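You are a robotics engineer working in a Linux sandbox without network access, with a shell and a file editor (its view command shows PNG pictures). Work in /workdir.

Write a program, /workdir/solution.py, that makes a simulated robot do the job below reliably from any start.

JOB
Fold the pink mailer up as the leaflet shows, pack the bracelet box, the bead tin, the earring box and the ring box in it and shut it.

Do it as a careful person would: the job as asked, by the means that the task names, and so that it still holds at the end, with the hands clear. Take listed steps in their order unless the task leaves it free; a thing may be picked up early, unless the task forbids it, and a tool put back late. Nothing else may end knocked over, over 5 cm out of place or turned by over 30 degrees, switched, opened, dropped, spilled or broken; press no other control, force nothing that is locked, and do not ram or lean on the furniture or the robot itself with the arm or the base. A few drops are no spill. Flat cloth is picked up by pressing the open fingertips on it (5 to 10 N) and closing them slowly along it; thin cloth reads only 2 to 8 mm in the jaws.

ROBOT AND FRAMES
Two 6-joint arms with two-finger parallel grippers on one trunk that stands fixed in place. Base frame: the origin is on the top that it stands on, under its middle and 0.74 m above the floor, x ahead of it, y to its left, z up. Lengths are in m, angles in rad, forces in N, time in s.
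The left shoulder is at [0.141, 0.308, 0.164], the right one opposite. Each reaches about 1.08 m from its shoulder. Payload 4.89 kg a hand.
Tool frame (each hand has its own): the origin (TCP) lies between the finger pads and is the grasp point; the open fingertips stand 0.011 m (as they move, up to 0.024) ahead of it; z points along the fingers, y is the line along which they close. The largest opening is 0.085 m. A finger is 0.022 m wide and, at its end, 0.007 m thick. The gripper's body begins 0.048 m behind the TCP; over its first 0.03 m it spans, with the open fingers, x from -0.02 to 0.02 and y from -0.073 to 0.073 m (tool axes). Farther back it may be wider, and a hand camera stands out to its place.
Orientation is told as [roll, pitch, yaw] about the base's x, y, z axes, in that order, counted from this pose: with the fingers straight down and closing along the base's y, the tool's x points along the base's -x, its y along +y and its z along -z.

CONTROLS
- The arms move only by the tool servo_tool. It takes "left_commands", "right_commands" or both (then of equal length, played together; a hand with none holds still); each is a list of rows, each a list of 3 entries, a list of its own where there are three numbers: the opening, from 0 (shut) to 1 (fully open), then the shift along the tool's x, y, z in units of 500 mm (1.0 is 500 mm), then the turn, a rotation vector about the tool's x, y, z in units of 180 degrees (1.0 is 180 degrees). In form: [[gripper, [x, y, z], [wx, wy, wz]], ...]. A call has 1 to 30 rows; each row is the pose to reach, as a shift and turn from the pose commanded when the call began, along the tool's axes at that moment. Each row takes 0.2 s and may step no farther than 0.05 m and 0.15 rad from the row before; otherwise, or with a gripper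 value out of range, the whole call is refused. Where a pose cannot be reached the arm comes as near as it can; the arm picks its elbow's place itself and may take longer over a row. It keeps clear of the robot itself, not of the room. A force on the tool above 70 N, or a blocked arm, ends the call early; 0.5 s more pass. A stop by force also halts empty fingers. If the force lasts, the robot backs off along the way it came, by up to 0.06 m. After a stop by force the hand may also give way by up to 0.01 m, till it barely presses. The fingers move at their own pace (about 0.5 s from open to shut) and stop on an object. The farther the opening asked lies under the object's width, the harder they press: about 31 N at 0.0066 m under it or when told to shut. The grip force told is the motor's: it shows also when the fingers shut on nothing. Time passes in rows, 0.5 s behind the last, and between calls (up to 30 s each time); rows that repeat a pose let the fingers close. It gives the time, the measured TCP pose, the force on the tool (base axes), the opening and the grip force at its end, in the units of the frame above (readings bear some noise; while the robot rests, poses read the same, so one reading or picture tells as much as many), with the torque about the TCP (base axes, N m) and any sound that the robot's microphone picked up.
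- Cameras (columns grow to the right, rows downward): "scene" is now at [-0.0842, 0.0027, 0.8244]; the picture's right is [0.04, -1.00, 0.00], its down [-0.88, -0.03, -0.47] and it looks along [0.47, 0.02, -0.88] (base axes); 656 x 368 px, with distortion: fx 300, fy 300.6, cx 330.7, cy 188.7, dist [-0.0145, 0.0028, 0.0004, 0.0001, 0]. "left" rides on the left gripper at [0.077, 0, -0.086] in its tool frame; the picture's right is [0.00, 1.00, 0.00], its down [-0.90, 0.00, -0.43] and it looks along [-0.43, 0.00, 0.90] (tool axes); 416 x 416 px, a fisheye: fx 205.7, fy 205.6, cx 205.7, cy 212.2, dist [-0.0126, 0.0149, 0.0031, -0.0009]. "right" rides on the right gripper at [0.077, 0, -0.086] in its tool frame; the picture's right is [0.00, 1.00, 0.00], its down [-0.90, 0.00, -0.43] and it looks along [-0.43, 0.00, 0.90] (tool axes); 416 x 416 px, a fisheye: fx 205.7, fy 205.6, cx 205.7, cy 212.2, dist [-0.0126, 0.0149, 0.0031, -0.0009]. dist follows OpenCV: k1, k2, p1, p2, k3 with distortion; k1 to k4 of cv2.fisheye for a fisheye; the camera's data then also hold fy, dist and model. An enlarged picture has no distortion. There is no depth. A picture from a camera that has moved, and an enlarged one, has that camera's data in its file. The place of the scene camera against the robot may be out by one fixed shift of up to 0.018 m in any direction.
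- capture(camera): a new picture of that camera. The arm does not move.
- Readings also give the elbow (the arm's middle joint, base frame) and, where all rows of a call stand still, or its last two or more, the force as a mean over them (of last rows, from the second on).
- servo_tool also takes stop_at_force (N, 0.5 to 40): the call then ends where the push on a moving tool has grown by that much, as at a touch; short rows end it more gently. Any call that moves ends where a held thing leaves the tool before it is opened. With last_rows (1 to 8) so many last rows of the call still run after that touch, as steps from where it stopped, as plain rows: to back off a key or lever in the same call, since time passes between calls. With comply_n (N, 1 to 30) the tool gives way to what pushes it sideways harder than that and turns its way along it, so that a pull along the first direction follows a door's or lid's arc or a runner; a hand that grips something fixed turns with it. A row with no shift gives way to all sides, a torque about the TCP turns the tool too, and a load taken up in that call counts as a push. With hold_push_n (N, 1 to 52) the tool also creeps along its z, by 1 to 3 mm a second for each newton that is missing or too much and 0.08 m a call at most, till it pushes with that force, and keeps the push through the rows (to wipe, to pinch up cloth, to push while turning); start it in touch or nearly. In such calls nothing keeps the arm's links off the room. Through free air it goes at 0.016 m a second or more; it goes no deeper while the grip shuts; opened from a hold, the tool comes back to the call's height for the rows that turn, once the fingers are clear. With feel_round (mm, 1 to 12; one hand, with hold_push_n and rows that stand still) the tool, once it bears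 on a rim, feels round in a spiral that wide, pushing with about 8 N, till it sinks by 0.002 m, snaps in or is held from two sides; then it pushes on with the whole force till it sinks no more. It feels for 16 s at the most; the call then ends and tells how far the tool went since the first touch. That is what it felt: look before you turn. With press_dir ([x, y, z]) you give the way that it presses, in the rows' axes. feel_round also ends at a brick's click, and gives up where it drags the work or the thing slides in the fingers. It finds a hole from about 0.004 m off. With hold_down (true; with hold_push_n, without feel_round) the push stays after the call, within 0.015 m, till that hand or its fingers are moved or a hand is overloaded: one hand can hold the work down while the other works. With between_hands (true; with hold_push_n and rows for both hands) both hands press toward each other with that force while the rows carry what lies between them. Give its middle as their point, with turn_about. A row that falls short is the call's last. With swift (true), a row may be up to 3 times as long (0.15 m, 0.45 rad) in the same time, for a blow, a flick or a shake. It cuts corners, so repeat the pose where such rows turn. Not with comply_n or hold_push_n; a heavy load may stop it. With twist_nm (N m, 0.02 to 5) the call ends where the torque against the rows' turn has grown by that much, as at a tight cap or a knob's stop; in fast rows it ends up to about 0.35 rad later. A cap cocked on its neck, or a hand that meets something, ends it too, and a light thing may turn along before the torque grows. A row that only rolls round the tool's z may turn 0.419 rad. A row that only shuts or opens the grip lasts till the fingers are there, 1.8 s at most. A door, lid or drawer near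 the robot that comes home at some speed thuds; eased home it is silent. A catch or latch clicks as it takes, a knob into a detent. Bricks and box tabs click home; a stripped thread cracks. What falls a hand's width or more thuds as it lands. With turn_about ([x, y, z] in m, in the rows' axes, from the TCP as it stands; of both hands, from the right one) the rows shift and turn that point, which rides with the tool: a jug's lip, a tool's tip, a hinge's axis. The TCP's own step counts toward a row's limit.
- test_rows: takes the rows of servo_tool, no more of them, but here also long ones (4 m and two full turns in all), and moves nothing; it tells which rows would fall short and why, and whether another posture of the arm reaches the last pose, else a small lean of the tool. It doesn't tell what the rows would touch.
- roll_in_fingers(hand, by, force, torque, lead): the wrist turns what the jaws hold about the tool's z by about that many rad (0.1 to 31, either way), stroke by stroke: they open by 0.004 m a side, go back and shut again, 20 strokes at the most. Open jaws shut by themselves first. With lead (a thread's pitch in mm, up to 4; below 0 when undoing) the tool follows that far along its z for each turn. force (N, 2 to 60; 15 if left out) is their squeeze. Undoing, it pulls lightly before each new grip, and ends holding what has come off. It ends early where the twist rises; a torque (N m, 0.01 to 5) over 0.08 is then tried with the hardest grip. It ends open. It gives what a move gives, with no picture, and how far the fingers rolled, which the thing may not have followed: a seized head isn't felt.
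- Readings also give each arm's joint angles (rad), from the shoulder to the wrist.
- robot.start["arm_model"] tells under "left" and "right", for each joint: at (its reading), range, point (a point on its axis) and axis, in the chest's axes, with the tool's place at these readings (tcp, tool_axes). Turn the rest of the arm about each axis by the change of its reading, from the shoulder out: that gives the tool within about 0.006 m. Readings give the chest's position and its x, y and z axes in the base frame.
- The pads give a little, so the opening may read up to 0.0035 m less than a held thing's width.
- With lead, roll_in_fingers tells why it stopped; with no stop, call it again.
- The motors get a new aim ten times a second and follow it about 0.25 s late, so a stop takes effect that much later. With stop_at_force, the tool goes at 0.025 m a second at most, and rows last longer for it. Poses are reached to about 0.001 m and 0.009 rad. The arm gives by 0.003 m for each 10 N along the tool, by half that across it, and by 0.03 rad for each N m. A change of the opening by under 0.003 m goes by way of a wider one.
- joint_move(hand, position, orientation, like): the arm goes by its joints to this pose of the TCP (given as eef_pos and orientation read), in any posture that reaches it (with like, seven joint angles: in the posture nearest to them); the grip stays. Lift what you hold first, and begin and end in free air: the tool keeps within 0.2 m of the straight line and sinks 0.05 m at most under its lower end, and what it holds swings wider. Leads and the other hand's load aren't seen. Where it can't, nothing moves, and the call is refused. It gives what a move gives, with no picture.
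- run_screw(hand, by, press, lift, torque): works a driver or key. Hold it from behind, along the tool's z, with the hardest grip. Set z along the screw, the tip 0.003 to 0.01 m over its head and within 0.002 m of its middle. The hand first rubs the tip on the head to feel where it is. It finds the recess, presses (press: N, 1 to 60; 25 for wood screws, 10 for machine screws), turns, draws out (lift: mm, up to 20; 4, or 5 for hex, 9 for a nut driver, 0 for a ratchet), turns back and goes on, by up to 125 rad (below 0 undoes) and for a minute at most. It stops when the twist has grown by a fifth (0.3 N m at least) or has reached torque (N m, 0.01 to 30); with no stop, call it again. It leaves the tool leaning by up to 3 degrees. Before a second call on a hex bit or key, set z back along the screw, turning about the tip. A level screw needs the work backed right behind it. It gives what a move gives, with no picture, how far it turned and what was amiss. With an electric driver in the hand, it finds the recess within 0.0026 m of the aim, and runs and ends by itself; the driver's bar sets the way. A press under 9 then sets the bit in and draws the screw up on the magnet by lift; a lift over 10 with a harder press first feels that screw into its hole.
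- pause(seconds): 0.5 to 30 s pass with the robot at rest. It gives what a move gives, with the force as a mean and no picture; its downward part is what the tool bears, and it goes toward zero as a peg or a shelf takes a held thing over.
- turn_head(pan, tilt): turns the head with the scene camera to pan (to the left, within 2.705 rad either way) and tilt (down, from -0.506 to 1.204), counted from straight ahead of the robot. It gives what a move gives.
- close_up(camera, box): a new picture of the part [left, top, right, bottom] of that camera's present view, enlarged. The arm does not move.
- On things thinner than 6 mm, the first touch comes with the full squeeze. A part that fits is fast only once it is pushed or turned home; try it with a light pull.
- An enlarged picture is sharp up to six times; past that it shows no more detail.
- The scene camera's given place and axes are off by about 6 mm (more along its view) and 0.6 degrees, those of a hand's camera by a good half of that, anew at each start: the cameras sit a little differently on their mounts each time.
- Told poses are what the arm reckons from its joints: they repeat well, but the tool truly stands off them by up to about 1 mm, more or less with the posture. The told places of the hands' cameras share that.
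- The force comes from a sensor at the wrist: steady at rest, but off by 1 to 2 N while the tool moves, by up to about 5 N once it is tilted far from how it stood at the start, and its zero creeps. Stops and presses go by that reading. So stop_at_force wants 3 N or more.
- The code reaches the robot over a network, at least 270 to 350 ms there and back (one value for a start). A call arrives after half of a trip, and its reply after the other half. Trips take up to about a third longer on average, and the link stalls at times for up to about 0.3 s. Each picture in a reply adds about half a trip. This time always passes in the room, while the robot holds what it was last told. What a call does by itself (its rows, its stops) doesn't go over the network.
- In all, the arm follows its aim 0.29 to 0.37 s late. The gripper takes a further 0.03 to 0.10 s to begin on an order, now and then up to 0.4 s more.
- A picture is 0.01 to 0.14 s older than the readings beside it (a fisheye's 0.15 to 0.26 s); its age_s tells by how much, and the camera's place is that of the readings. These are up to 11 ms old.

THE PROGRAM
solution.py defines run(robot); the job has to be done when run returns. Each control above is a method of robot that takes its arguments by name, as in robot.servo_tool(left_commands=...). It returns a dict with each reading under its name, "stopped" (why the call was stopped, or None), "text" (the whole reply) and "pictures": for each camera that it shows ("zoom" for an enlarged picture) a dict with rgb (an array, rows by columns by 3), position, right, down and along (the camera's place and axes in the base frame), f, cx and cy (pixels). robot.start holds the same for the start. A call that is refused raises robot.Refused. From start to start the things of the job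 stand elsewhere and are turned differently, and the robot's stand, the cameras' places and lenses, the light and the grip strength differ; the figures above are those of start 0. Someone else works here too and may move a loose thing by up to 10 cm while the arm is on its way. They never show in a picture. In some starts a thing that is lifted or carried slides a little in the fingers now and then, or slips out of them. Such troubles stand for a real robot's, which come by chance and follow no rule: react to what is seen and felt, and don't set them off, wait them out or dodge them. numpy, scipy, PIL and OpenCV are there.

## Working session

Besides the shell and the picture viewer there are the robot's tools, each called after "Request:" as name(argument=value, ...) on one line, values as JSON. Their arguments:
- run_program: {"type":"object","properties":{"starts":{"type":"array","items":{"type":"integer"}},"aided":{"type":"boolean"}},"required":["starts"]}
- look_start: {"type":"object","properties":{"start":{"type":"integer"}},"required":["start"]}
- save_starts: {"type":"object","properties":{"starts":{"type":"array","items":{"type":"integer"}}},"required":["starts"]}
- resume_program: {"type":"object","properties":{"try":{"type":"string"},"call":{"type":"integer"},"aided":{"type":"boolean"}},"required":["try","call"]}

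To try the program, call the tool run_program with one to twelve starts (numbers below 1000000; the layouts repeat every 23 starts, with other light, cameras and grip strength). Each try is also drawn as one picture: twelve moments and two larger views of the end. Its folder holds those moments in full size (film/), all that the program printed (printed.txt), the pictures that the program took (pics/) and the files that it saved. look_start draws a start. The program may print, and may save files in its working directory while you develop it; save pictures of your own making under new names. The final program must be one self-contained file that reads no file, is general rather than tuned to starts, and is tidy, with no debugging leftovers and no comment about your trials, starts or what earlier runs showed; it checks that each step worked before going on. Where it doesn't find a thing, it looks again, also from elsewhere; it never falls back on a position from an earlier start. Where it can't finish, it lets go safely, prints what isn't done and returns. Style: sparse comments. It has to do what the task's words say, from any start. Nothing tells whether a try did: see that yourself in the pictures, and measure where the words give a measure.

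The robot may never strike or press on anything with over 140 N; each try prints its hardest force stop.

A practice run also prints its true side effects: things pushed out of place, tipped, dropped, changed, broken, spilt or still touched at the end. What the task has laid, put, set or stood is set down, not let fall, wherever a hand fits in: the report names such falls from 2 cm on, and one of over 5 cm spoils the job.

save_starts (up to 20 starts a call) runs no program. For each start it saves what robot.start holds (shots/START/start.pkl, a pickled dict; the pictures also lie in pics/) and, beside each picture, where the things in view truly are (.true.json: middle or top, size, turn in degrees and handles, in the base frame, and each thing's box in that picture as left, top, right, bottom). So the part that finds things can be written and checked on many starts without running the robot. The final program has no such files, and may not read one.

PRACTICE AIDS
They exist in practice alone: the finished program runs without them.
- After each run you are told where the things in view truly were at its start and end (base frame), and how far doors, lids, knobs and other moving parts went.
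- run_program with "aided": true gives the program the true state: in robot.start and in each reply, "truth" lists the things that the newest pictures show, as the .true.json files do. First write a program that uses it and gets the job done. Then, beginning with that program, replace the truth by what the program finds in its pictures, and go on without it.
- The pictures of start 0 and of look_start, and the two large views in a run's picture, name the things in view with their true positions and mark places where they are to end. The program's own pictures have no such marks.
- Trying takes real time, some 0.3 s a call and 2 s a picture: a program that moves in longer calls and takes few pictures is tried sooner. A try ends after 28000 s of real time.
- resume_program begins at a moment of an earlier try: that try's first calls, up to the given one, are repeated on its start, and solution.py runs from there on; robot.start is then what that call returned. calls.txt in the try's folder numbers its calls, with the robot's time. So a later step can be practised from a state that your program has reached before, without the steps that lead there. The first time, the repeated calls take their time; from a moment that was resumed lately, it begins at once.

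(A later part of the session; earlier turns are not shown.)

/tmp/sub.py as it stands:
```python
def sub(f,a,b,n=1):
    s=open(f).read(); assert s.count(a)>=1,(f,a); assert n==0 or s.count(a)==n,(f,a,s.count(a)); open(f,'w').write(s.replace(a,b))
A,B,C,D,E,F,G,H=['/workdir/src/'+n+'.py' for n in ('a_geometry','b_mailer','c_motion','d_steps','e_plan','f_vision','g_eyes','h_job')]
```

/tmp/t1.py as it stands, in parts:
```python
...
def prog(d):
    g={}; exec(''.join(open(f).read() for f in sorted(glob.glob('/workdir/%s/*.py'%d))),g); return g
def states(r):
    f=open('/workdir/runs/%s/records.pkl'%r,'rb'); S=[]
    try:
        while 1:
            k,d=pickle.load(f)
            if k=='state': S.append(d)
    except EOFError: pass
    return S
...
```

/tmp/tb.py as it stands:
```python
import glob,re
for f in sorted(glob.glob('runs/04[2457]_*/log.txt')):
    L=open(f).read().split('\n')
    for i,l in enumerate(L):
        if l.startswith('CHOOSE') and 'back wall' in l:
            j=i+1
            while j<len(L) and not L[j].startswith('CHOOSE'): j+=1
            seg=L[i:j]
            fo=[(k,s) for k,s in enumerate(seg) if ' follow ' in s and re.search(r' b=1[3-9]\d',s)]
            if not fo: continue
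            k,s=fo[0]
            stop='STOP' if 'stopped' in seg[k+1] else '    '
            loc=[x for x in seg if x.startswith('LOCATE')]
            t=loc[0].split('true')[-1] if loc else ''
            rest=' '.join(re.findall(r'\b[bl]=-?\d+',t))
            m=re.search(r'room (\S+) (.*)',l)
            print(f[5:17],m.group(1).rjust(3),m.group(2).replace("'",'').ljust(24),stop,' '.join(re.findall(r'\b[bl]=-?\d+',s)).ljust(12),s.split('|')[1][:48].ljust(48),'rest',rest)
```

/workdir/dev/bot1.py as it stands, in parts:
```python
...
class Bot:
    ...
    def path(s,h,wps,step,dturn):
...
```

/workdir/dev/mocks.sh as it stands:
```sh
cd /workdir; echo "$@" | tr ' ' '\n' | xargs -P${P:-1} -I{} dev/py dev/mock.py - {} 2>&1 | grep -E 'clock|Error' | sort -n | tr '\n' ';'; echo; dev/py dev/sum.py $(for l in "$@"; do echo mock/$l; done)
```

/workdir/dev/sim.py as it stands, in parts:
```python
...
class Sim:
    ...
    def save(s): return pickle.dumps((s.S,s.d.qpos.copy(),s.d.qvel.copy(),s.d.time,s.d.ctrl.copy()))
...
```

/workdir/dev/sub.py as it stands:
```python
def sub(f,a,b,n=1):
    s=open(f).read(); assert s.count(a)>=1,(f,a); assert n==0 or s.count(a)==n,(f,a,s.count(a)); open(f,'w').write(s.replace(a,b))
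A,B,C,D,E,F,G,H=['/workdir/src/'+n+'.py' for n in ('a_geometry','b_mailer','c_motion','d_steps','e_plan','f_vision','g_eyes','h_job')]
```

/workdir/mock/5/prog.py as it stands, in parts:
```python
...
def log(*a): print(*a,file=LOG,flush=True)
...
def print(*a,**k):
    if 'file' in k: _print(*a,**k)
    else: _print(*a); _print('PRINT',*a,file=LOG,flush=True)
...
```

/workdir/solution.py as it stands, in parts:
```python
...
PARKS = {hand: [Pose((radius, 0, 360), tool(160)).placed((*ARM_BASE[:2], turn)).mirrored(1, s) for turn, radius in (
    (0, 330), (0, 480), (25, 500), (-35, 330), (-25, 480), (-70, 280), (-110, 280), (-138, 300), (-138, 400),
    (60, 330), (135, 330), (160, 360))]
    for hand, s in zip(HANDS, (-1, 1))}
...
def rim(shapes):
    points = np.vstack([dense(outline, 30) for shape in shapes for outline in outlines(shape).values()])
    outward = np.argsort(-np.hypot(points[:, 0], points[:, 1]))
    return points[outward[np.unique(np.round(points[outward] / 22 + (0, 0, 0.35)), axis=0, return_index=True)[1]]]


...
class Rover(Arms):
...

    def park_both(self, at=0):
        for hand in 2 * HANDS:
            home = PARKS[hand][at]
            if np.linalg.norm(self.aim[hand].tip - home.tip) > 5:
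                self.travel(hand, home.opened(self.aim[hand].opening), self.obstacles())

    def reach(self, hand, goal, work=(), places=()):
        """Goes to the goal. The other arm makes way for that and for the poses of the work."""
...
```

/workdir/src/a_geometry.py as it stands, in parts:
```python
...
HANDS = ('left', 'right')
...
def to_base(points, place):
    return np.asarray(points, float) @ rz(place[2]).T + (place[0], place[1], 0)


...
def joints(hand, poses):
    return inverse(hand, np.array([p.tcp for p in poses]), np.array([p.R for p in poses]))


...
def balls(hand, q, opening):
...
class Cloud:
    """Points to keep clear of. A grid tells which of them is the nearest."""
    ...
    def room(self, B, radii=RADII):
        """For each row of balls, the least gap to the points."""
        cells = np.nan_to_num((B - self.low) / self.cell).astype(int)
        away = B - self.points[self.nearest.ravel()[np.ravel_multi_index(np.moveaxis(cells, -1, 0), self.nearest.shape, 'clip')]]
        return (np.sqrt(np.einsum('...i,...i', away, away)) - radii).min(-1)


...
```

```bash
cd /workdir; sed -i 's/04\[2457\]_/049_/' /tmp/tb.py; python3 /tmp/tb.py; for r in 145 237; do echo == $r; awk '/CHOOSE.*back ear/{p=1} p' runs/049_start$r/log.txt | grep -v -E '^CONFIRM|hold_down|feel' | cut -c1-170; done; echo == 158; grep -B3 -A8 stopped runs/049_start158/log.txt | cut -c1-170
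```

```text
== 145
CHOOSE 101 t242/831/22 right back ear room -20 None
CARRY 101 t242/834/24 right 2 8 [ 35.5 186.1 260.9] -> [ 95.5 206.1 190.9] gaps post/pedestal [4.2 5. ] 
  102 t251/846/24 travel [0 -0 1 0] rbe=-1 | l[  33.7 -206.5  360.4] F[ 0.8 -0.4 -0.1] w0
  103 t256/858/24 travel [0 -0 1 0]  | r[-39.3 -56.1  98.7] F[-0.6  0.3 -0.2] w34
  105 t258/873/25 take_wall [0 -0 1 0]  | r[-31.2 -56.5  28.8] F[-0.4  0.2 -0.3] w34
  106 t261/881/25 grip [-1 1 1 0] f=90 | r[-31.  -55.6  28.8] F[-0.1  0.1 -0.1] w2
  107 t265/898/25 carry [-30 56 1 -70] b=73 | r[-92.6  65.3  29.4] F[-0.4  1.   0.1] w2
  108 t267/904/25 let_go [0 -1 1 0] f=88 | r[-30.2 -56.3  28.8] F[-1.2 -0.3  0.2] w30
  109 t268/907/25 let_go [0 -1 1 0]  | r[-38.4 -56.4  98.6] F[-0.6 -0.1 -0.7] w30
LOCATE 112 t268/942/25 place [ 94.2 207.5 191.1] error [-0.7  0.6 -0.1] views [('s', 110), ('l', 111), ('r', 112)] met [1199. 1090.  528.] missed [ 0.  2. 24.] doubt [0.3
CHOOSE 112 t268/942/25 right front ear room 14 ('left', 2, 1, 'Pinch')
  114 t278/956/25 travel [-1 1 1 -0]  | r[-71.9 -56.3  93.6] F[-0.7 -0.8 -0.1] w34
  115 t280/962/25 travel [-1 1 1 -0]  | l[ 130.1 -109.8   66.4] F[-0.8  2.4 -0.5] w0
  118 t283/991/26 take_wall [-1 0 1 0]  | r[-44.8 -57.2  29.2] F[-1.1 -0.7  0.4] w34
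  119 t285/998/26 grip [-1 -1 1 0] f=90 | r[-45.9 -57.   29.2] F[-0.6 -0.9  0.2] w2
  120 t287/1005/26 follow [-1 -1 1 0]  | l[117.6 -84.5  15.7] F[-1.9  2.1 -0.7] w0
  121 t291/1019/26 set_crease [-1 -1 1 0] rfe=146 | l[ 53.6 -22.5  16.2] F[-0.4  3.3 -0.9] w0
  123 t303/1059/26 follow [-1 -1 1 0] rfe=87 | l[118.2 -25.9  92.2] F[-2.4  1.9 -1.4] w0
  124 t304/1063/26 let_go [-1 -1 1 0] f=88 | r[-45.8 -57.   28.7] F[-0.8 -0.3  0.2] w30
  125 t306/1066/26 let_go [-1 -1 1 0]  | r[-71.8 -57.1  93.9] F[-0.5 -0.2 -0.7] w30
  131 t320/1119/27 travel [-0 0 1 -0]  | r[112.5 886.2 358.1] F[-0.8 -0.1 -0.3] w30
  133 t326/1134/27 travel [-0 0 1 -0]  | l[-150.2 -454.2  360.6] F[ 0.3  0.8 -0.2] w0
  135 t332/1156/28 travel [-0 0 1 -0]  | l[-73.9  57.6 210.2] F[ 0.6 -0.6  1. ] w0
LOCATE 136 t332/1166/29 place [ 94.4 208.3 191.2] error [-0.5  0.4 -0.2] views [('s', 126), ('l', 127), ('r', 128), ('s', 134), ('l', 136)] met [1086.  666.  643. 1497. 1
CHOOSE 136 t332/1167/29 right back ear room -20 None
CARRY 136 t332/1169/31 right 4 13 [ 94.4 208.3 191.2] -> [ 74.4 162.3 316.2] gaps post/pedestal [3.8 8.2] 
  137 t338/1180/31 travel [-1 0 1 -0]  | l[266.5 -30.  361. ] F[0.6 0.1 0.6] w0
  139 t348/1200/31 travel [-1 0 1 -0]  | r[-68.2 -57.4  96.2] F[-0.7 -0.7  0.7] w34
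  141 t350/1213/31 take_wall [-1 0 1 -0]  | r[-45.  -56.2  28.6] F[-0.6 -0.9  0.4] w34
  142 t353/1219/31 grip [-1 -1 1 -0] f=90 | r[-45.6 -56.2  28.9] F[-0.7 -0.4  0. ] w2
  143 t360/1244/31 carry [28 42 1 124] b=69 | r[99.5 36.1 29.2] F[-1.4  0.1  1.5] w2
  144 t361/1250/31 let_go [-0 -1 1 -1] f=88 | r[-45.4 -55.8  28.2] F[-0.8  0.8 -0.8] w30
  145 t363/1253/31 let_go [-0 -1 1 -1] l=-31 | r[-71.2 -55.9  93.4] F[-0.6  0.8 -1.4] w30
LOCATE 148 t363/1278/32 place [ 74.3 160.8 315.2] error [-1.   0.6 -0.2] views [('s', 146), ('l', 147), ('r', 148)] met [764.  66. 603.] missed [0. 9. 0.] doubt [0.4 0.4 
CHOOSE 148 t363/1278/32 right back ear room 9 ('right', 0, 3, 'Pinch')
  150 t374/1295/32 travel [-0 1 1 -0]  | r[  68.3 -422.   358. ] F[ 0.1  0.6 -0.3] w30
  151 t377/1303/32 travel [-1 2 1 -2]  | l[-29.3 -57.9  99.3] F[ 0.6 -1.1  1.1] w34
  152 t381/1312/33 travel [-1 2 1 -2]  | r[195.6  88.5  61.8] F[0.6 1.2 0.9] w0
  155 t384/1333/33 take_wall [0 2 1 -2]  | l[-30.7 -56.2  29.5] F[ 0.2 -0.5  0. ] w34
  156 t387/1338/33 grip [0 -1 1 -1] f=90 | l[-30.2 -56.2  29.6] F[ 2.  -1.1  0.5] w2
  157 t389/1345/33 follow [0 -1 1 -1]  | r[124.2  86.1  15.6] F[1.1 0.9 0.7] w0
  158 t393/1360/33 set_crease [-1 -0 1 -1] l=-36 rbe=148 | r[52.3 28.1 15.3] F[1.5 0.1 0.9] w0
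  160 t405/1396/33 follow [-1 -0 1 -1] rbe=88 | r[92.6 -3.2 96.5] F[0.2 0.5 0.4] w0
  161 t406/1400/33 let_go [0 -1 1 -1] f=88 | l[-30.3 -56.2  30. ] F[ 0.  -0.4  0.5] w30
  162 t408/1404/33 let_go [0 -1 1 -1]  | l[-30.9 -55.5  99.3] F[ 0.1 -1.3  0.3] w30
LOCATE 165 t408/1426/34 place [ 73.3 161.2 314.4] error [-0.  -0.4 -0.4] views [('s', 163), ('l', 164), ('r', 165)] met [1238.  559. 1094.] missed [21.  1.  2.] doubt [0.
PRINT partial test ends f=88 rfe=86 lfe=-9 b=71 l=-35 rbe=91
END 165 t408/1426/34
  166 t414/1436/34 travel [-0 -0 11 -1]9 b=67 | l[ 36.7 408.  359.6] F[ 0.4 -1.3  0.4] w30
  167 t418/1448/34 travel [1 0 11 -1]9 lw=5 | r[ 635.8 -181.5  363. ] F[-0.1  0.4 -0.3] w0
== 237
CHOOSE 105 t250/799/24 right back ear room -20 None
CARRY 105 t250/801/26 right 2 8 [ 28.  187.9 260.3] -> [128.  187.9 200.3] gaps post/pedestal [4.3 4.4] 
  106 t259/814/26 travel [1 1 1 -0] rbe=-0 | l[  37.3 -198.2  359.6] F[0.1 0.5 0.3] w0
  107 t264/823/26 travel [1 1 1 -0]  | r[-38.4 -55.1  98.8] F[-0.8  0.2 -0.5] w34
  109 t266/839/27 take_wall [1 1 1 -0]  | r[-29.7 -56.6  28.6] F[-0.4  0.3 -0.1] w34
  110 t269/845/27 grip [0 1 1 -0] f=90 | r[-30.  -54.8  29.1] F[-0.1  0.3 -0.3] w2
  111 t273/861/27 carry [-17 101 1 -60] b=72 | r[-80.6  98.   28.9] F[-0.6 -0.2  0. ] w2
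  112 t274/864/27 let_go [-2 1 1 -0] f=88 | r[-31.3 -55.6  29.4] F[-0.4 -0.5 -0.3] w30
  113 t276/867/27 let_go [-2 1 1 -0]  | r[-39.3 -55.8  98.4] F[-0.7 -0.4 -0.8] w30
LOCATE 115 t276/888/27 place [128.  188.5 200.5] error [-1.7  1.2 -0.5] views [('s', 114), ('r', 115)] met [1078.  531.] missed [ 0. 34.] doubt [0.4 0.4 0.1] | wrong  | t
CHOOSE 115 t276/888/27 right front ear room 15 ('left', 2, 1, 'Pinch')
  117 t285/903/27 travel [-2 1 1 -0]  | r[-71.9 -55.7  93.8] F[-0.4  0.3 -1.6] w33
  118 t287/908/27 travel [-2 1 1 -0]  | l[ 129.6 -109.5   67. ] F[-0.2 -0.2 -1. ] w0
  121 t290/937/28 take_wall [-2 1 1 -0]  | r[-45.5 -56.5  29.3] F[-0.8 -0.5 -1.7] w33
  122 t293/944/28 grip [-1 1 1 -0] f=90 | r[-45.7 -55.4  29.6] F[-0.9 -0.5 -1.4] w2
  123 t295/951/28 follow [-1 1 1 -0]  | l[117.3 -84.1  15.6] F[-0.5  0.3 -0.7] w0
  124 t298/963/28 set_crease [-1 1 1 -0] rfe=148 | l[ 52.7 -21.9  16. ] F[ 0.5  0.4 -0.8] w0
  126 t310/1004/28 follow [-1 1 1 -0] rfe=88 | l[116.8 -25.7  91.9] F[-0.1 -0.1 -1.3] w0
  127 t312/1008/28 let_go [-1 1 1 -0] f=88 | r[-46.1 -55.3  28.7] F[-1.3 -0.9 -1.8] w30
  128 t313/1011/28 let_go [-1 1 1 -0]  | r[-71.8 -55.4  94. ] F[-0.6 -0.8 -2.6] w30
  134 t327/1065/29 travel [-1 1 1 -0]  | r[278.1 826.  360.9] F[-0.4  0.  -0.3] w30
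  136 t334/1080/29 travel [-1 1 1 -0]  | l[-198.2 -452.4  361.7] F[-0.4  0.3  0.1] w0
  138 t339/1099/30 travel [-1 1 1 -0]  | l[-66.7   4.1 210.9] F[-0.2  0.3  0.7] w0
  141 t348/1124/31 travel [-1 1 1 -0]  | r[-31.   67.2 222.2] F[-1.3  0.6 -0.5] w30
LOCATE 142 t348/1135/32 place [127.9 188.6 200.4] error [-0.8  0.9 -0.4] views [('s', 129), ('l', 130), ('r', 131), ('s', 137), ('l', 139), ('r', 142)] met [ 863.  644.  
CHOOSE 142 t348/1135/32 left front ear room 0 ('right', 0, 0, 'Pinch')
CARRY 142 t348/1137/34 right 4 14 [127.9 188.6 200.4] -> [ 87.9 168.6 330.4] gaps post/pedestal [3.9 7.8] 
  143 t356/1150/34 travel [-1 1 1 -0]  | l[ 282.4 -104.9  360.3] F[-0.5  0.6  0.4] w0
  144 t358/1156/34 travel [-1 1 1 -0]  | r[-71.8 -55.   93.8] F[-0.6 -0.1 -2. ] w34
  146 t361/1168/34 take_wall [-1 1 1 -0]  | r[-45.9 -55.6  29.3] F[-1.  -0.8 -2.2] w34
  147 t364/1174/34 grip [-0 0 1 -0] f=90 | r[-45.8 -55.9  29.3] F[-0.4 -0.4 -1.8] w2
  148 t370/1199/34 carry [43 9 1 129] l=-44 b=76 lw=-9 | r[114.5   7.4  29.4] F[0.9 1.8 2.3] w2
  149 t372/1203/34 let_go [7 -7 1 -0] l=-38 b=69 lw=-1 f=88 | r[-43.6 -55.4  28.9] F[-0.6  0.3  1.1] w30
  150 t373/1207/34 let_go [7 -7 1 -0]  | r[-70.3 -55.7  94.7] F[-0.3 -0.2  1.1] w30
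LOCATE 153 t373/1233/35 place [ 89.6 160.5 329.7] error [ 2.  -0.6  0.3] views [('s', 151), ('l', 152), ('r', 153)] met [719. 618. 627.] missed [0. 0. 0.] doubt [0.4 0.4 
CHOOSE 153 t373/1233/35 right back ear room -7 ('right', 0, 0, 'Pinch')
CARRY 153 t373/1235/37 left 7 2 [ 89.6 160.5 329.7] -> [ 89.6 140.5 329.7] gaps post/pedestal [54.5 36.2] 
  154 t382/1253/37 travel [2 -1 1 0]  | r[ -51.3 -431.6  360.2] F[0.3 0.2 0. ] w30
  155 t386/1262/37 travel [6 -3 1 -2] l=-36 | l[-38.6 -56.1  99.1] F[ 0.5 -0.3  0.3] w34
  157 t389/1273/37 take_wall [6 -4 1 -2]  | l[-29.4 -57.9  29.8] F[ 0.9  0.2 -0.1] w34
  158 t391/1278/37 grip [5 -1 1 -1] l=-38 f=90 | l[-28.8 -56.8  30.5] F[ 1.1 -0.4  4.2] w2
  159 t393/1283/37 carry [14 -18 1 -1] l=-36 b=71 | l[-19.1 -74.1  30.2] F[-0.9  0.5  3.2] w2
  160 t394/1287/37 let_go [4 -0 1 -1] f=88 | l[-29.4 -56.3  29.7] F[ 0.3 -0.1  0. ] w30
  161 t396/1289/37 let_go [4 -0 1 -1]  | l[-38.7 -56.4  99.7] F[ 0.3 -0.3 -0.3] w30
LOCATE 163 t396/1304/37 place [ 91.8 138.8 329.7] error [ 1.5 -0.1 -0.7] views [('s', 162), ('l', 163)] met [1432.  669.] missed [1. 1.] doubt [0.2 0.2 0.1] | wrong  | tr
CHOOSE 163 t396/1304/38 right back ear room 15 ('right', 0, 0, 'Pinch')
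  165 t404/1314/38 travel [1 -0 1 -1]  | l[-70.8 -56.3  94.6] F[ 0.4 -0.5 -0.2] w34
  166 t408/1321/38 travel [1 -0 1 -1]  | r[197.7  87.8  62.7] F[ 0.6 -0.3 -2.1] w0
  169 t411/1339/38 take_wall [2 0 1 -1]  | l[-45.1 -57.1  30.4] F[ 0.7 -0.4 -0.4] w34
  170 t414/1345/38 grip [1 -0 1 0] f=90 | l[-44.4 -56.8  30.4] F[ 0.8 -0.2  0.5] w2
  171 t416/1351/38 follow [1 -0 1 0]  | r[126.8  86.6  15.7] F[ 0.7  1.4 -2.9] w0
  172 t419/1364/38 set_crease [1 -0 1 0] b=74 rbe=147 | r[54.9 27.9 15.4] F[ 1.1 -0.5  0. ] w0
  174 t431/1400/38 follow [1 -1 1 0] b=68 rbe=88 | r[95.1 -2.5 96.9] F[ 1.2 -0.3 -0.6] w0
  175 t433/1404/38 let_go [1 -1 1 0] f=88 | l[-44.6 -56.8  29.8] F[ 0.8 -0.6 -0.5] w30
  176 t434/1407/38 let_go [1 -1 1 0]  | l[-71.1 -55.7  94.5] F[ 0.2 -0.7 -0.6] w30
LOCATE 179 t434/1430/39 place [ 90.7 138.1 329.9] error [ 1.7 -0.3  0.1] views [('s', 177), ('l', 178), ('r', 179)] met [1100.  511. 1115.] missed [3. 2. 0.] doubt [0.2 0
PRINT partial test ends f=89 rfe=90 lfe=-9 b=69 l=-37 rbe=89
END 179 t434/1430/39
  181 t446/1451/39 travel [8 0 12 -3]12 b=66 | l[118.2 394.3 359.6] F[-0.4  0.   0.1] w30
  182 t450/1463/39 travel [8 0 12 -3]12 lw=1 | r[ 539.  -332.2  361.4] F[ 0.1  0.6 -0.5] w0
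== 158
  123 t303/1005/40 follow [1 -0 1 -0] l=0 b=105 | r[24.7 51.7 39.4] F[-0.   1.7  1.4] w51
  124 t304/1009/40 follow [1 -0 1 -0] l=-17 b=118 | r[24.8 41.8 35.3] F[0.3 7.5 2.5] w51
  125 t307/1019/41 set_crease [3 -4 1 -2] l=-51 b=136 | r[24.4 19.5 31.8] F[1. 1. 3.] w51
    > stopped in row 8 (left hand): the force on the tool passed its limit at 70 N (the readings are from after the stop); the commanded pose is now the measured one
  126 t308/1023/41 hold_down [3 -4 1 -2] l=-50 | l[-36.2 -16.   10.2] F[-0.5  0.6 -0.8] w0
  127 t309/1026/41 hold_down [3 -4 1 -2] l=-52 | l[-35.1 -14.2   4. ] F[-2.5 -1.3  6.3] w0
  129 t313/1037/41 set_crease [3 -4 1 -2] rbe=-2 l=-56 b=139 lbe=-2 | r[24.1 18.1 30.2] F[-0.3  7.7  5.4] w52
  131 t326/1077/41 follow [3 -4 1 -2] t=0 l=-27 b=74 | r[ 24.6 189.   52.5] F[ 0.3  0.6 -0.2] w51
  132 t327/1081/41 let_go [3 -4 1 -2]  | l[-53.4 -32.   88.3] F[ 0.1  1.3 -0.3] w0
LOCATE 135 t327/1110/41 place [ 92.6 107.8 303.4] error [ 0.1  0.4 -0.4] views [('s', 133), ('l', 134), ('r', 135)] met [1080.  789.  607.] missed [28.  2.  6.] doubt [0.
CHOOSE 135 t327/1110/42 right back ear room 1 ('right', 0, 3, 'Pinch')
CARRY 135 t327/1114/45 left 7 5 [ 92.6 107.8 303.4] -> [172.6 127.8 293.4] gaps post/pedestal [29.8 50.8] 
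```

```bash
cd /workdir; grep -H -E 'leant|touch|\]-?[0-9]+ ' runs/04[579]_*/log.txt | grep -E 'leant|\] ?[0-9]{1,2} [a-z|]|\][0-9]' | cut -c6-150 | head -50
```

```text
045_start141/log.txt:  266 t582/2297/51 follow [2 -2 3 1]1 rbe=91 lo=85 lt=3 li=3 | r[-117.6    0.6   81.3] F[-0.7 -1.6 -3. ] w50
045_start142/log.txt:  275 t636/2394/56 follow [2 -2 2 1]1 rw=172 | r[ 60.2  67.4 132.1] F[ 0.9 -3.6  1.8] w7
045_start142/log.txt:  291 t665/2539/57 follow [0 -1 3 0]2 l=-11 lw=172 | l[-60.2  67.  132.4] F[-0.2 -0.8  0.9] w5
045_start145/log.txt:    > the left forearm leant on something, up to 4 N
045_start148/log.txt:  265 t601/2287/51 follow [-0 -0 2 -1]1 lbe=91 ro=87 rt=4 rfe=89 ri=3 | r[117.   -0.2  81.6] F[0.4 0.7 0.5] w50
045_start150/log.txt:  231 t527/1926/49 brace [2 -1 2 0]1 ro=34 b=90 | r[83.9 35.  61.3] F[-0.4  0.9  6.7] w0
045_start150/log.txt:  232 t529/1931/49 follow [2 -1 2 0]1 lo=47 | l[-187.6   -0.9   47.7] F[-2.  -0.5  0. ] w50
045_start150/log.txt:  233 t531/1938/49 follow [2 -1 2 0]1 lo=86 lbe=89 lt=3 li=3 | l[-118.    -0.4   81. ] F[-1.5 -0.4 -1. ] w50
045_start150/log.txt:  285 t632/2384/52 follow [10 0 22 0]14 ro=68 rt=44 ri=70 rbe=99 | l[-88.3  -8.3  55.4] F[-0.9 -0.  -1. ] w50 r[85.1  1.3 30
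045_start150/log.txt:  285 t632/2384/52 follow [10 0 22 0]14  | l[-88.3  -8.3  55.4] F[-0.9 -0.  -1. ] w50 r[85.1  1.3 30.5] F[ 4.3 -2.6 15. ] w4
045_start150/log.txt:  286 t640/2410/52 follow [5 1 37 0]25 ro=71 rt=16 ri=98 rbe=91 | r[85.7  3.2 24. ] F[ 4.5 -0.4 36.8] w46
045_start150/log.txt:  287 t642/2416/52 follow [5 -0 36 0]24 rt=26 ri=89 | r[83.9  1.4 24.4] F[ 1.4  1.4 10.5] w48
045_start150/log.txt:  288 t644/2422/52 follow [3 -1 32 0]21 ro=64 rt=30 ri=85 rbe=89 | r[83.2 -0.  45.6] F[ 0.2 -0.8  1.7] w45
045_start150/log.txt:  289 t646/2429/52 follow [1 -1 31 0]20 rfe=93 rbe=93 | r[70.9  0.2 47.3] F[ 5.  -0.6  5.1] w41
045_start150/log.txt:  290 t650/2442/52 follow [6 0 42 0]29 rfe=102 ro=67 rt=16 ri=98 rbe=102 | r[84.3  1.5 30.8] F[-0.3 -0.7 18.4] w35
045_start150/log.txt:  291 t658/2462/52 follow [15 1 59 0]43 rfe=92 rt=11 ri=104 rbe=91 | r[86.3  2.9 25.1] F[ 7.2 -1.4 28.6] w64
045_start150/log.txt:  293 t660/2469/52 follow [9 1 52 0]37 rfe=90 rt=14 ri=100 rbe=89 | l[-90.4  -8.4  59.5] F[-0.5  0.  -0.7] w50 r[85.   3.3 2
045_start150/log.txt:  293 t660/2469/52 follow [9 1 52 0]37  | l[-90.4  -8.4  59.5] F[-0.5  0.  -0.7] w50 r[85.   3.3 27.9] F[ 5.7  1.2 29.5] w50
045_start150/log.txt:  294 t662/2475/52 follow [-2 2 35 0]23 rfe=88 ro=58 rt=27 ri=88 | r[82.6 -0.2 42.3] F[0.1 0.2 2.5] w45
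045_start150/log.txt:  295 t664/2481/52 follow [-4 1 35 0]23 rfe=104 ro=60 rbe=106 | r[69.9  0.6 42.9] F[ 3.5 -1.1  3.8] w42
045_start150/log.txt:  296 t669/2493/52 follow [5 4 52 -1]37 rfe=109 ro=63 rt=17 ri=98 rbe=112 | r[83.2  0.5 28.6] F[ 1.8 -2.1 20.5] w48
045_start150/log.txt:  298 t675/2513/53 follow [-1 13 69 -6]53 rfe=88 ro=57 rt=24 ri=92 rbe=89 | l[-90.3  -8.6  59.3] F[-0.5 -0.4 -0.5] w50 r[82.
045_start150/log.txt:  298 t675/2513/53 follow [-1 13 69 -6]53  | l[-90.3  -8.6  59.3] F[-0.5 -0.4 -0.5] w50 r[82.3  0.5 13.7] F[-2.5  3.9 13.1] 
045_start150/log.txt:  299 t677/2517/53 follow [-3 4 72 -2]56 rt=25 | r[83.9 -0.6 19.1] F[ 1.7 -1.1  6. ] w48
045_start150/log.txt:  301 t680/2527/53 follow [-16 2 46 0]32 ro=32 rt=20 ri=72 rbe=87 l=-34 | l[-90.2  -7.5  60.1] F[-1.1  0.2 -0.6] w50 r[83.  
045_start150/log.txt:  301 t680/2527/53 follow [-16 2 46 0]32  | l[-90.2  -7.5  60.1] F[-1.1  0.2 -0.6] w50 r[83.  -0.8 98.4] F[ 0.3 -0.5 -0.9] w
045_start158/log.txt:  180 t443/1510/51 grip [-0 2 2 0]1  | r[-45.5 -55.5  29.4] F[-0.5 -0.3 -0.1] w2
045_start158/log.txt:  182 t452/1539/51 carry [-11 27 2 -170]1  | r[23.6 89.6 29.7] F[1.3 1.  0. ] w2
045_start158/log.txt:  378 t836/3128/84 grip [1 0 2 0]1  | l[-29.4 -56.   29.4] F[-0.1  0.5 -0.1] w2
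045_start158/log.txt:  379 t838/3131/84 follow [1 0 2 0]1  | r[215.    0.9   4.5] F[ 0.4  0.1 -0.4] w51
045_start158/log.txt:  380 t839/3134/84 feel_table [1 0 2 0]1  | r[214.7   1.   -0.4] F[0.6 1.  2.4] w51
045_start158/log.txt:  381 t841/3138/84 feel_edge [1 0 2 0]1  | r[232.5   1.1   3.9] F[-0.1  0.4 -0.1] w51
045_start158/log.txt:  382 t842/3141/84 feel_edge [1 0 2 0]1  | r[232.6   1.   -0.4] F[1.5 0.2 4. ] w51
045_start158/log.txt:  383 t843/3145/84 feel_edge [1 0 2 0]1  | r[232.6   1.   -0.4] F[ 2.2 -0.1  7. ] w51
045_start158/log.txt:  384 t845/3149/84 feel_edge [1 0 2 0]1  | r[238.9   1.4   3.6] F[0.1 0.9 0.9] w51
045_start158/log.txt:  385 t846/3152/84 feel_edge [1 0 2 0]1  | r[238.6   1.2  -0.5] F[1.5 0.7 3.5] w51
045_start158/log.txt:  386 t848/3156/84 feel_edge [1 0 2 0]1  | r[238.6   1.2  -0.5] F[2.1 0.2 6.2] w51
045_start158/log.txt:  387 t849/3159/84 feel_edge [1 0 2 0]1  | r[238.4   1.2  -0.5] F[5.  0.7 6.5] w51
045_start158/log.txt:  388 t850/3162/84 feel_edge [1 0 2 0]1  | r[237.4   1.1  -0.5] F[4.7 0.9 7. ] w51
045_start158/log.txt:  389 t851/3165/84 feel_edge [1 0 2 0]1  | r[237.4   1.1  -0.5] F[4.7 1.4 7.3] w51
045_start158/log.txt:  390 t852/3168/84 feel_edge [1 0 2 0]1  | r[236.3   0.8  -0.5] F[5.  0.7 6.9] w51
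045_start158/log.txt:  391 t854/3171/84 feel_edge [1 0 2 0]1  | r[234.9   1.1  -0.3] F[ 3.3 -0.3  4.3] w51
045_start158/log.txt:  392 t855/3173/84 feel_edge [1 0 2 0]1  | r[233.2   0.9  -0.4] F[2.6 0.9 4. ] w51
045_start158/log.txt:  393 t856/3177/84 feel_edge [1 0 2 0]1  | r[232.6   1.   -0.3] F[ 3.3 -0.4  4.8] w51
045_start158/log.txt:  394 t857/3180/84 feel_edge [1 0 2 0]1  | r[231.6   1.1  -0.3] F[3.  1.7 3.9] w51
045_start158/log.txt:  395 t858/3183/84 feel_edge [1 0 2 0]1  | r[230.6   0.8  -0.2] F[2.8 1.2 3.9] w51
045_start158/log.txt:  396 t859/3185/84 feel_edge [1 0 2 0]1  | r[229.1   1.8  -0.5] F[0.9 0.1 1.1] w51
045_start158/log.txt:  397 t861/3188/84 feel_edge [1 0 2 0]1  | r[228.6   1.5  -0.2] F[0.4 0.6 1. ] w51
045_start158/log.txt:  398 t862/3190/84 feel_edge [1 0 2 0]1  | r[227.1   1.2  -0.2] F[ 0.1 -0.3  0.4] w51
045_start158/log.txt:  399 t863/3193/84 feel_edge [1 0 2 0]1  | r[226.2   1.   -0.3] F[0.6 0.4 0.1] w51
```

```bash
cd /workdir; cat > /tmp/m.py <<'E'
from PIL import Image
fs=['147_zoom','163_zoom','179_zoom','151_left','164_left','168_left','152_right','165_right','169_right']
o=Image.new('RGB',(1500,1290))
for i,f in enumerate(fs):
    im=Image.open('/workdir/runs/048_start189/pics/%s.png'%f).convert('RGB'); im.thumbnail((500,430)); o.paste(im,(i%3*500,i//3*430))
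o.save('/tmp/a.png')
E
python3 /tmp/m.py; python3 /tmp/tb.py; grep -h -E '^CHOOSE.*back wall' runs/049_*/log.txt | grep -v None; grep -n "^SHOULDER" -A3 src/a_geometry.py
```

```text
CHOOSE 69 t167/572/20 back wall room 6 ('right', 6, 13, 'Press')
CHOOSE 98 t244/829/40 back wall room 7 ('right', 6, 14, 'Press')
CHOOSE 77 t206/710/48 back wall room 16 ('right', 4, 8, 'Press')
CHOOSE 69 t175/581/20 back wall room 2 ('right', 6, 13, 'Press')
CHOOSE 79 t217/726/45 back wall room 8 ('left', 1, 14, 'Press')
CHOOSE 71 t172/550/19 back wall room 7 ('right', 14, 13, 'Press')
CHOOSE 57 t134/456/11 back wall room 5 ('right', 6, 13, 'Press')
CHOOSE 99 t248/856/38 back wall room 8 ('right', 0, 8, 'Press')
CHOOSE 58 t134/427/11 back wall room -18 ('right', 9, 1, 'Press')
CHOOSE 68 t170/534/28 back wall room 6 ('right', 2, 8, 'Press')
CHOOSE 74 t178/558/22 back wall room 3 ('right', 6, 13, 'Press')
209:SHOULDER = [(-60, 62), (-20, 62), (20, 62)]
210-UPPER_ARM = [(s, 52) for s in range(70, 400, 50)]
211-ELBOW = [(20, 57), (80, 57), (140, 57)]
212-FOREARM = [(s, 41) for s in range(60, 380, 40)]
```

View /tmp/a.png

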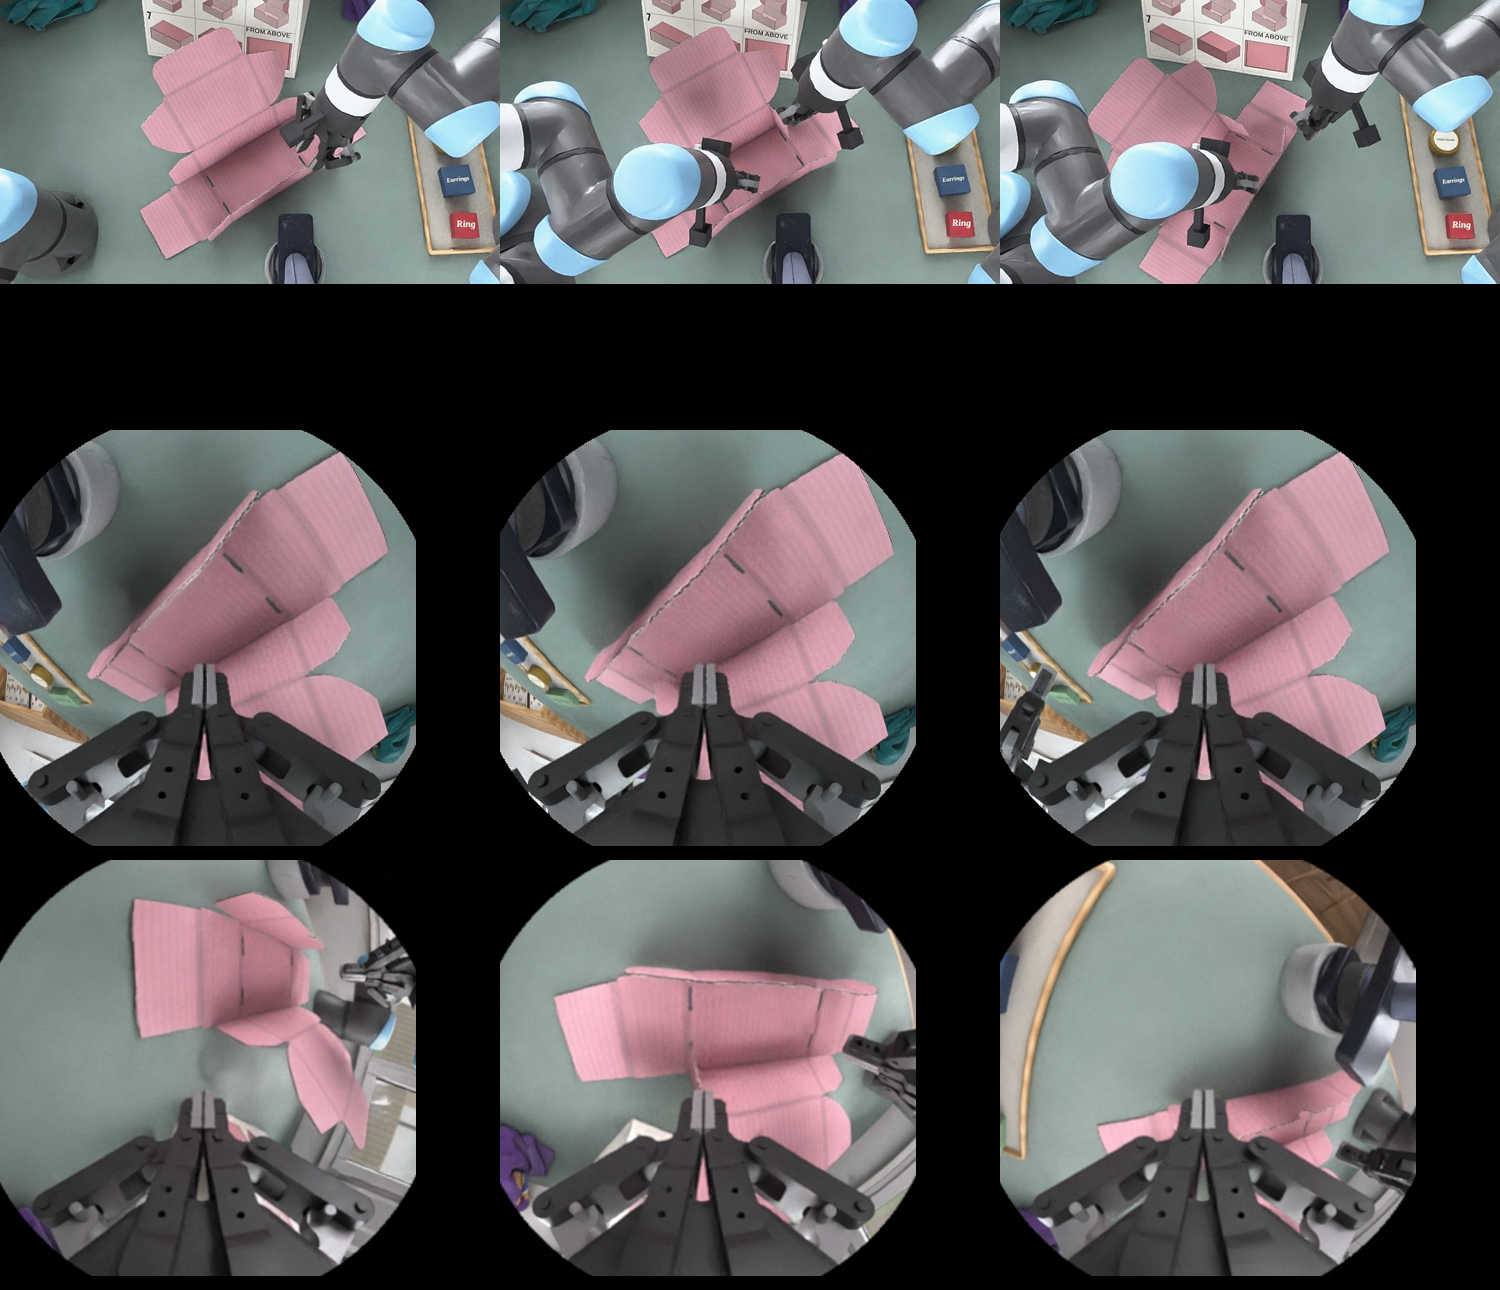

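```bash
cd /workdir; cat > /tmp/tc.py <<'E'
import glob,re,collections
C=collections.Counter()
for f in sorted(glob.glob('runs/04[24579]_*/log.txt')):
    L=open(f).read().split('\n')
    for i,l in enumerate(L):
        if l.startswith('CHOOSE') and re.search('ear|outer',l) and 'earring' not in l and 'None' not in l:
            j=i+1
            while j<len(L) and not L[j].startswith(('CHOOSE','CARRY')): j+=1
            seg=[s for s in L[i:j] if re.search(' (follow|set_crease|let_go) ',s)]
            if not seg: continue
            name=re.search(r'(back ear|front ear|outer wall)',l).group(1); kind='Press' if 'Press' in l else 'Pinch'
            C[name,kind]+=1
            o=[[int(v) for v in m.group(1).split()] for s in seg if (m:=re.search(r'\[(-?\d+ -?\d+ -?\d+ -?\d+)\]',s))]
            if kind=='Press' or o and max(abs(x[3]) for x in o)>3: print(f[5:17],l.split(' ',3)[3][:70],max(o,key=lambda x:abs(x[3])) if o else '',' '.join(re.findall(r'\b(?:[rl][bf]e|[rl]o|b)=-?\d+',' '.join(seg))))
print(C)
E
python3 /tmp/tc.py; sed -i "s/' follow ' in s/re.search(' (follow|set_crease) ',s)/" /tmp/tb.py; python3 /tmp/tb.py
```

```text
042_start44/ right back ear room 13 ('right', 0, 5, 'Press') [6, 0, 1, -3] rbe=156 rbe=93
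042_start44/ right front ear room 25 ('right', 2, 5, 'Press') [1, -1, 1, 0] rfe=147 rfe=88
042_start44/ left front ear room 16 ('left', 3, 4, 'Press') [0, 0, 1, 0] lfe=-10 lfe=146 lfe=87
042_start53/ left front ear room 20 ('left', 3, 4, 'Press') [0, 0, 1, -1] lfe=146 lfe=87
042_start53/ right outer wall room 25 ('right', 0, 5, 'Press') [1, 0, 1, 0] ro=13 ro=39 rbe=89 ro=89 rbe=87 ro=40
042_start55/ left back ear room 14 ('left', 0, 4, 'Press') [-1, 0, 1, 0] 
042_start55/ left back ear room 5 ('left', 0, 4, 'Press') [0, -1, 1, 0] lbe=-4 b=74 lbe=149 b=70 lbe=89
042_start55/ left front ear room 14 ('left', 0, 4, 'Press') [-1, 0, 1, 0] lfe=146 lfe=87
042_start55/ left outer wall room 3 ('left', 1, 4, 'Press') [-1, -1, 1, 0] lo=13 lo=38 lo=88 lfe=89 lfe=87 lo=40
042_start79/ left back ear room 13 ('left', 0, 5, 'Press') [-1, 1, 1, 0] lbe=-4 b=76 lbe=149 b=71 lbe=88
042_start79/ left front ear room 16 ('left', 2, 5, 'Press') [-2, 0, 1, -1] lfe=147 lfe=87
042_start79/ left outer wall room 15 ('left', 0, 5, 'Press') [-1, 0, 1, -1] lo=12 lo=40 lfe=89 lo=88 lfe=87 lo=40
044_start123 right back ear room 18 ('right', 1, 5, 'Press') [3, 0, 1, -1] rbe=-8 rbe=153 b=76 rbe=90 b=70
044_start123 right front ear room 16 ('right', 2, 4, 'Press') [2, -1, 1, 0] rfe=147 rfe=87
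044_start124 left back ear room 13 ('left', 0, 4, 'Press') [0, 0, 1, 0] lbe=-3 b=76 lbe=148 b=70 lbe=88
044_start124 left front ear room 12 ('left', 0, 4, 'Press') [0, 0, 1, 0] lfe=147 lfe=88
044_start124 left outer wall room 12 ('left', 0, 4, 'Press') [0, 0, 1, 0] lo=12 lo=39 lo=88 lfe=89 lfe=88 lo=40
044_start132 right outer wall room 18 ('right', 0, 5, 'Press') [1, 0, 1, 0] ro=13 ro=39 ro=88 rfe=89 rfe=87 ro=40
044_start134 right back ear room 18 ('right', 0, 4, 'Press') [1, 0, 1, 0] rbe=148 b=75 rbe=88 b=70
044_start134 right outer wall room 18 ('right', 0, 4, 'Press') [1, 1, 1, 0] ro=11 ro=37 rfe=89 ro=88 rfe=87
045_start143 right back ear room 20 ('right', 0, 4, 'Press') [1, 0, 1, 0] rbe=149 rbe=89 b=69
045_start143 right front ear room 19 ('right', 0, 4, 'Press') [1, 1, 1, 1] rfe=149 rfe=89
045_start145 left back ear room 10 ('left', 0, 4, 'Press') [0, 0, 1, 0] lbe=146 lbe=86
045_start145 left front ear room 14 ('left', 3, 4, 'Press') [1, 1, 1, 0] lfe=147 lfe=87
045_start145 right outer wall room 25 ('right', 0, 5, 'Press') [3, 0, 1, -2] 
045_start145 right outer wall room 20 ('right', 1, 5, 'Press') [0, 0, 1, 0] ro=10 ro=38 ro=88 ro=40
045_start148 left back ear room 13 ('left', 0, 5, 'Press') [0, 1, 1, 0] b=76 lbe=147 b=70 lbe=88
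045_start148 left front ear room 15 ('left', 2, 5, 'Press') [-2, 0, 1, 0] lfe=-18 lfe=150 lfe=89
045_start148 left outer wall room 14 ('left', 0, 5, 'Press') [0, 0, 1, 0] lo=13 lo=39 lo=88 lo=40
045_start152 left back ear room 17 ('left', 0, 4, 'Press') [0, 0, 1, 0] b=75 lbe=148 b=69 lbe=88
045_start152 right outer wall room 16 ('right', 0, 4, 'Press') [2, 0, 1, 0] ro=13 ro=39 ro=88
045_start158 right outer wall room 20 ('right', 1, 4, 'Press') [1, 2, 1, 0] 
045_start160 right back ear room 3 ('left', 0, 4, 'Press') [1, 0, 1, 0] rbe=147 rbe=87 b=69
045_start160 left back ear room 20 ('left', 0, 4, 'Press') [0, 0, 1, 0] b=76 lbe=146 b=69 lbe=86
045_start160 left outer wall room 19 ('left', 0, 4, 'Press') [0, 0, 1, 0] lo=12 lo=38 lfe=89 lo=88 lbe=89 lfe=87 lbe=86 lo=40
047_start169 right back ear room 18 ('right', 1, 5, 'Press') [3, 0, 1, 0] rbe=152 b=76 rbe=90 b=70
047_start169 left outer wall room 20 ('left', 0, 4, 'Press') [-1, 0, 1, 0] lo=11 lo=38 lfe=89 lo=88 lbe=89 lfe=88 lbe=87
047_start182 left back ear room 2 ('left', 1, 4, 'Press') [0, -1, 1, 0] b=72 lbe=149 b=68 lbe=89
047_start182 left front ear room 13 ('left', 0, 4, 'Press') [1, 1, 1, 0] lfe=147 lfe=88
047_start182 left outer wall room 14 ('left', 0, 4, 'Press') [1, 0, 1, 0] lo=13 lo=39 lo=88 lfe=89 lfe=88 lo=41
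049_start212 left front ear room 23 ('right', 2, 4, 'Press') [0, 0, 1, 0] lfe=146 lfe=87
049_start212 right back ear room 16 ('right', 1, 5, 'Press') [1, 1, 1, 0] rbe=148 b=75 rbe=88 b=68
Counter({('back ear', 'Pinch'): 87, ('front ear', 'Pinch'): 83, ('outer wall', 'Pinch'): 81, ('back ear', 'Press'): 16, ('outer wall', 'Press'): 14, ('front ear', 'Press'): 12})
049_start145   6 (right, 6, 13, Press)         l=-59 b=141   r[23.4 20.1 31. ] F[-1.2 13.5  4.4] w52         rest l=-30 b=75
049_start158   7 (right, 6, 14, Press)    STOP l=-51 b=136   r[24.4 19.5 31.8] F[1. 1. 3.] w51               rest l=-27 b=74
049_start189  16 (right, 4, 8, Press)          l=-62 b=144   r[24.4 22.3 27.6] F[0.5 8.9 3.4] w51            rest l=-32 b=77
049_start191   2 (right, 6, 13, Press)         l=-61 b=142   r[24.2 17.7 30.6] F[0.1 5.5 3.9] w52            rest l=-29 b=75
049_start212   8 (left, 1, 14, Press)          l=-62 b=144   l[-0.1 22.  27. ] F[0.1 9.3 2.3] w52            rest l=-32 b=76
049_start214   7 (right, 14, 13, Press)        b=140 l=-58   r[44.5 15.5 34.3] F[ 3.2 11.4  2.3] w52         rest b=74 l=-28
049_start220   5 (right, 6, 13, Press)         l=-59 b=140   r[23.6 13.5 34.9] F[-0.6  8.9 -0.7] w52         rest l=-29 b=74
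049_start227   8 (right, 0, 8, Press)          l=-62 b=144   r[-2.1 23.2 26.5] F[1.9 8.2 4.5] w52            rest l=-32 b=77
049_start235   6 (right, 2, 8, Press)          l=-59 b=142   r[-1.1 15.4 33.5] F[-2.7 14.3  1. ] w52         rest l=-29 b=76
049_start237   3 (right, 6, 13, Press)         l=-60 b=142   r[24.2 14.6 34.2] F[-1.9 14.7 -2.7] w52         rest l=-29 b=76
```

```bash
cd /workdir; cat > /tmp/e4.py <<'E'
from sub import *
sub(G, '''    def park_both(self, at=0):
        for hand in 2 * HANDS:
            home = PARKS[hand][at]
            if''', '''    def park_both(self, at=0):
        """Goes to the parks of this number, or to near ones where a shoulder would press on the lid."""
        card = self.planner and Cloud(to_base(rim([self.shape]), self.place))
        for hand in 2 * HANDS:
            pressing = card.room(balls(hand, joints(hand, PARKS[hand]), 0)) < 0 if card else 0
            home = PARKS[hand][np.argmin(np.abs(np.arange(len(PARKS[hand])) - at) + 20 * pressing)]
            if''')
E
python3 /tmp/e4.py; cat src/*.py > solution.py; python3 -m py_compile solution.py; grep -n "class Cloud" -A14 src/a_geometry.py
cat > /tmp/t3.py <<'E'
import sys; sys.path.insert(0,'/tmp')
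from t1 import *
import numpy as np
g=prog('src')
for r in ('049_start145','049_start237','049_start189'):
    st=states(r)[-1]; card=g['Cloud'](g['to_base'](g['rim']([st['shape']]),st['place']))
    for h in g['HANDS']: print(r,h,card.room(g['balls'](h,g['joints'](h,g['PARKS'][h]),0)).round())
E
dev/py /tmp/t3.py; P=2 timeout 170 bash dev/mocks.sh 7 2 2>&1 | tail -4 | cut -c1-330
```

```text
248:class Cloud:
249-    """Points to keep clear of. A grid tells which of them is the nearest."""
250-
251-    def __init__(self, points, cell=12):
252-        self.points, self.cell, self.low = points, cell, points.min(0) - 90
253-        owner = np.full(np.int_((points.max(0) + 90 - self.low) / cell), -1, np.int32)
254-        owner[tuple(np.int_((points - self.low) / cell).T)] = np.arange(len(points))
255-        self.nearest = owner[tuple(ndimage.distance_transform_edt(owner < 0, return_distances=False, return_indices=True))]
256-
257-    def room(self, B, radii=RADII):
258-        """For each row of balls, the least gap to the points."""
259-        cells = np.nan_to_num((B - self.low) / self.cell).astype(int)
260-        away = B - self.points[self.nearest.ravel()[np.ravel_multi_index(np.moveaxis(cells, -1, 0), self.nearest.shape, 'clip')]]
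261-        return (np.sqrt(np.einsum('...i,...i', away, away)) - radii).min(-1)
262-
049_start145 left [-10.  -6.   5. -48. -30.  22.  77.  86.  83.  27.  83.  92.]
049_start145 right [241. 283. 283. 289. 257. 376. 423. 503. 500. 325. 461. 493.]
049_start237 left [-17.  -8.  -3. -43. -30.  17.  68.  92.  86.  12.  82. 100.]
049_start237 right [276. 271. 286. 341. 302. 399. 474. 492. 488. 347. 458. 495.]
049_start189 left [ 55.  52.  75.  64.  80. 119. 154. 172. 169. 119. 168. 176.]
049_start189 right [230. 227. 247. 239. 211. 327. 421. 443. 438. 302. 424. 445.]
2 clock 746 pictures 106 calls 376 real 78 MB 261;7 clock 941 pictures 132 calls 478 real 98 MB 249;
7: fw(-20) S fw(14) bw(-20) Cr bw(-1) rbe(-20) Cl rbe(19) rfe(-20) Cl rfe(19) lfe(9) lbe(-20) Cl Cr lbe(7) row(15) low(-20) Cr low(15) riw(-13) Cr liw(17) riw(-20) Cr riw(10) lw(5) rw(-20) Cr rw(25) t(16) bb(16) bt(25) eb(24) rb(25) l(11) <The mailer is folded, packed and shut.> END 476 t931/98/93
2: fw(25) bw(-20) Cr bw(17) rfe(6) lbe(13) lfe(16) rbe(-20) Cr rbe(15) low(9) row(7) liw(7) riw(7) rw(6) lw(6) t(6) bb(4) bt(4) eb(4) rb(4) l(4) <The mailer is folded, packed and shut.> END 374 t736/78/73
```

```bash
cd /workdir; cat src/*.py > solution.py; cp -r src bak/src_050; grep -c -E "open\(|truth|pickle" solution.py
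```

```text
0
```

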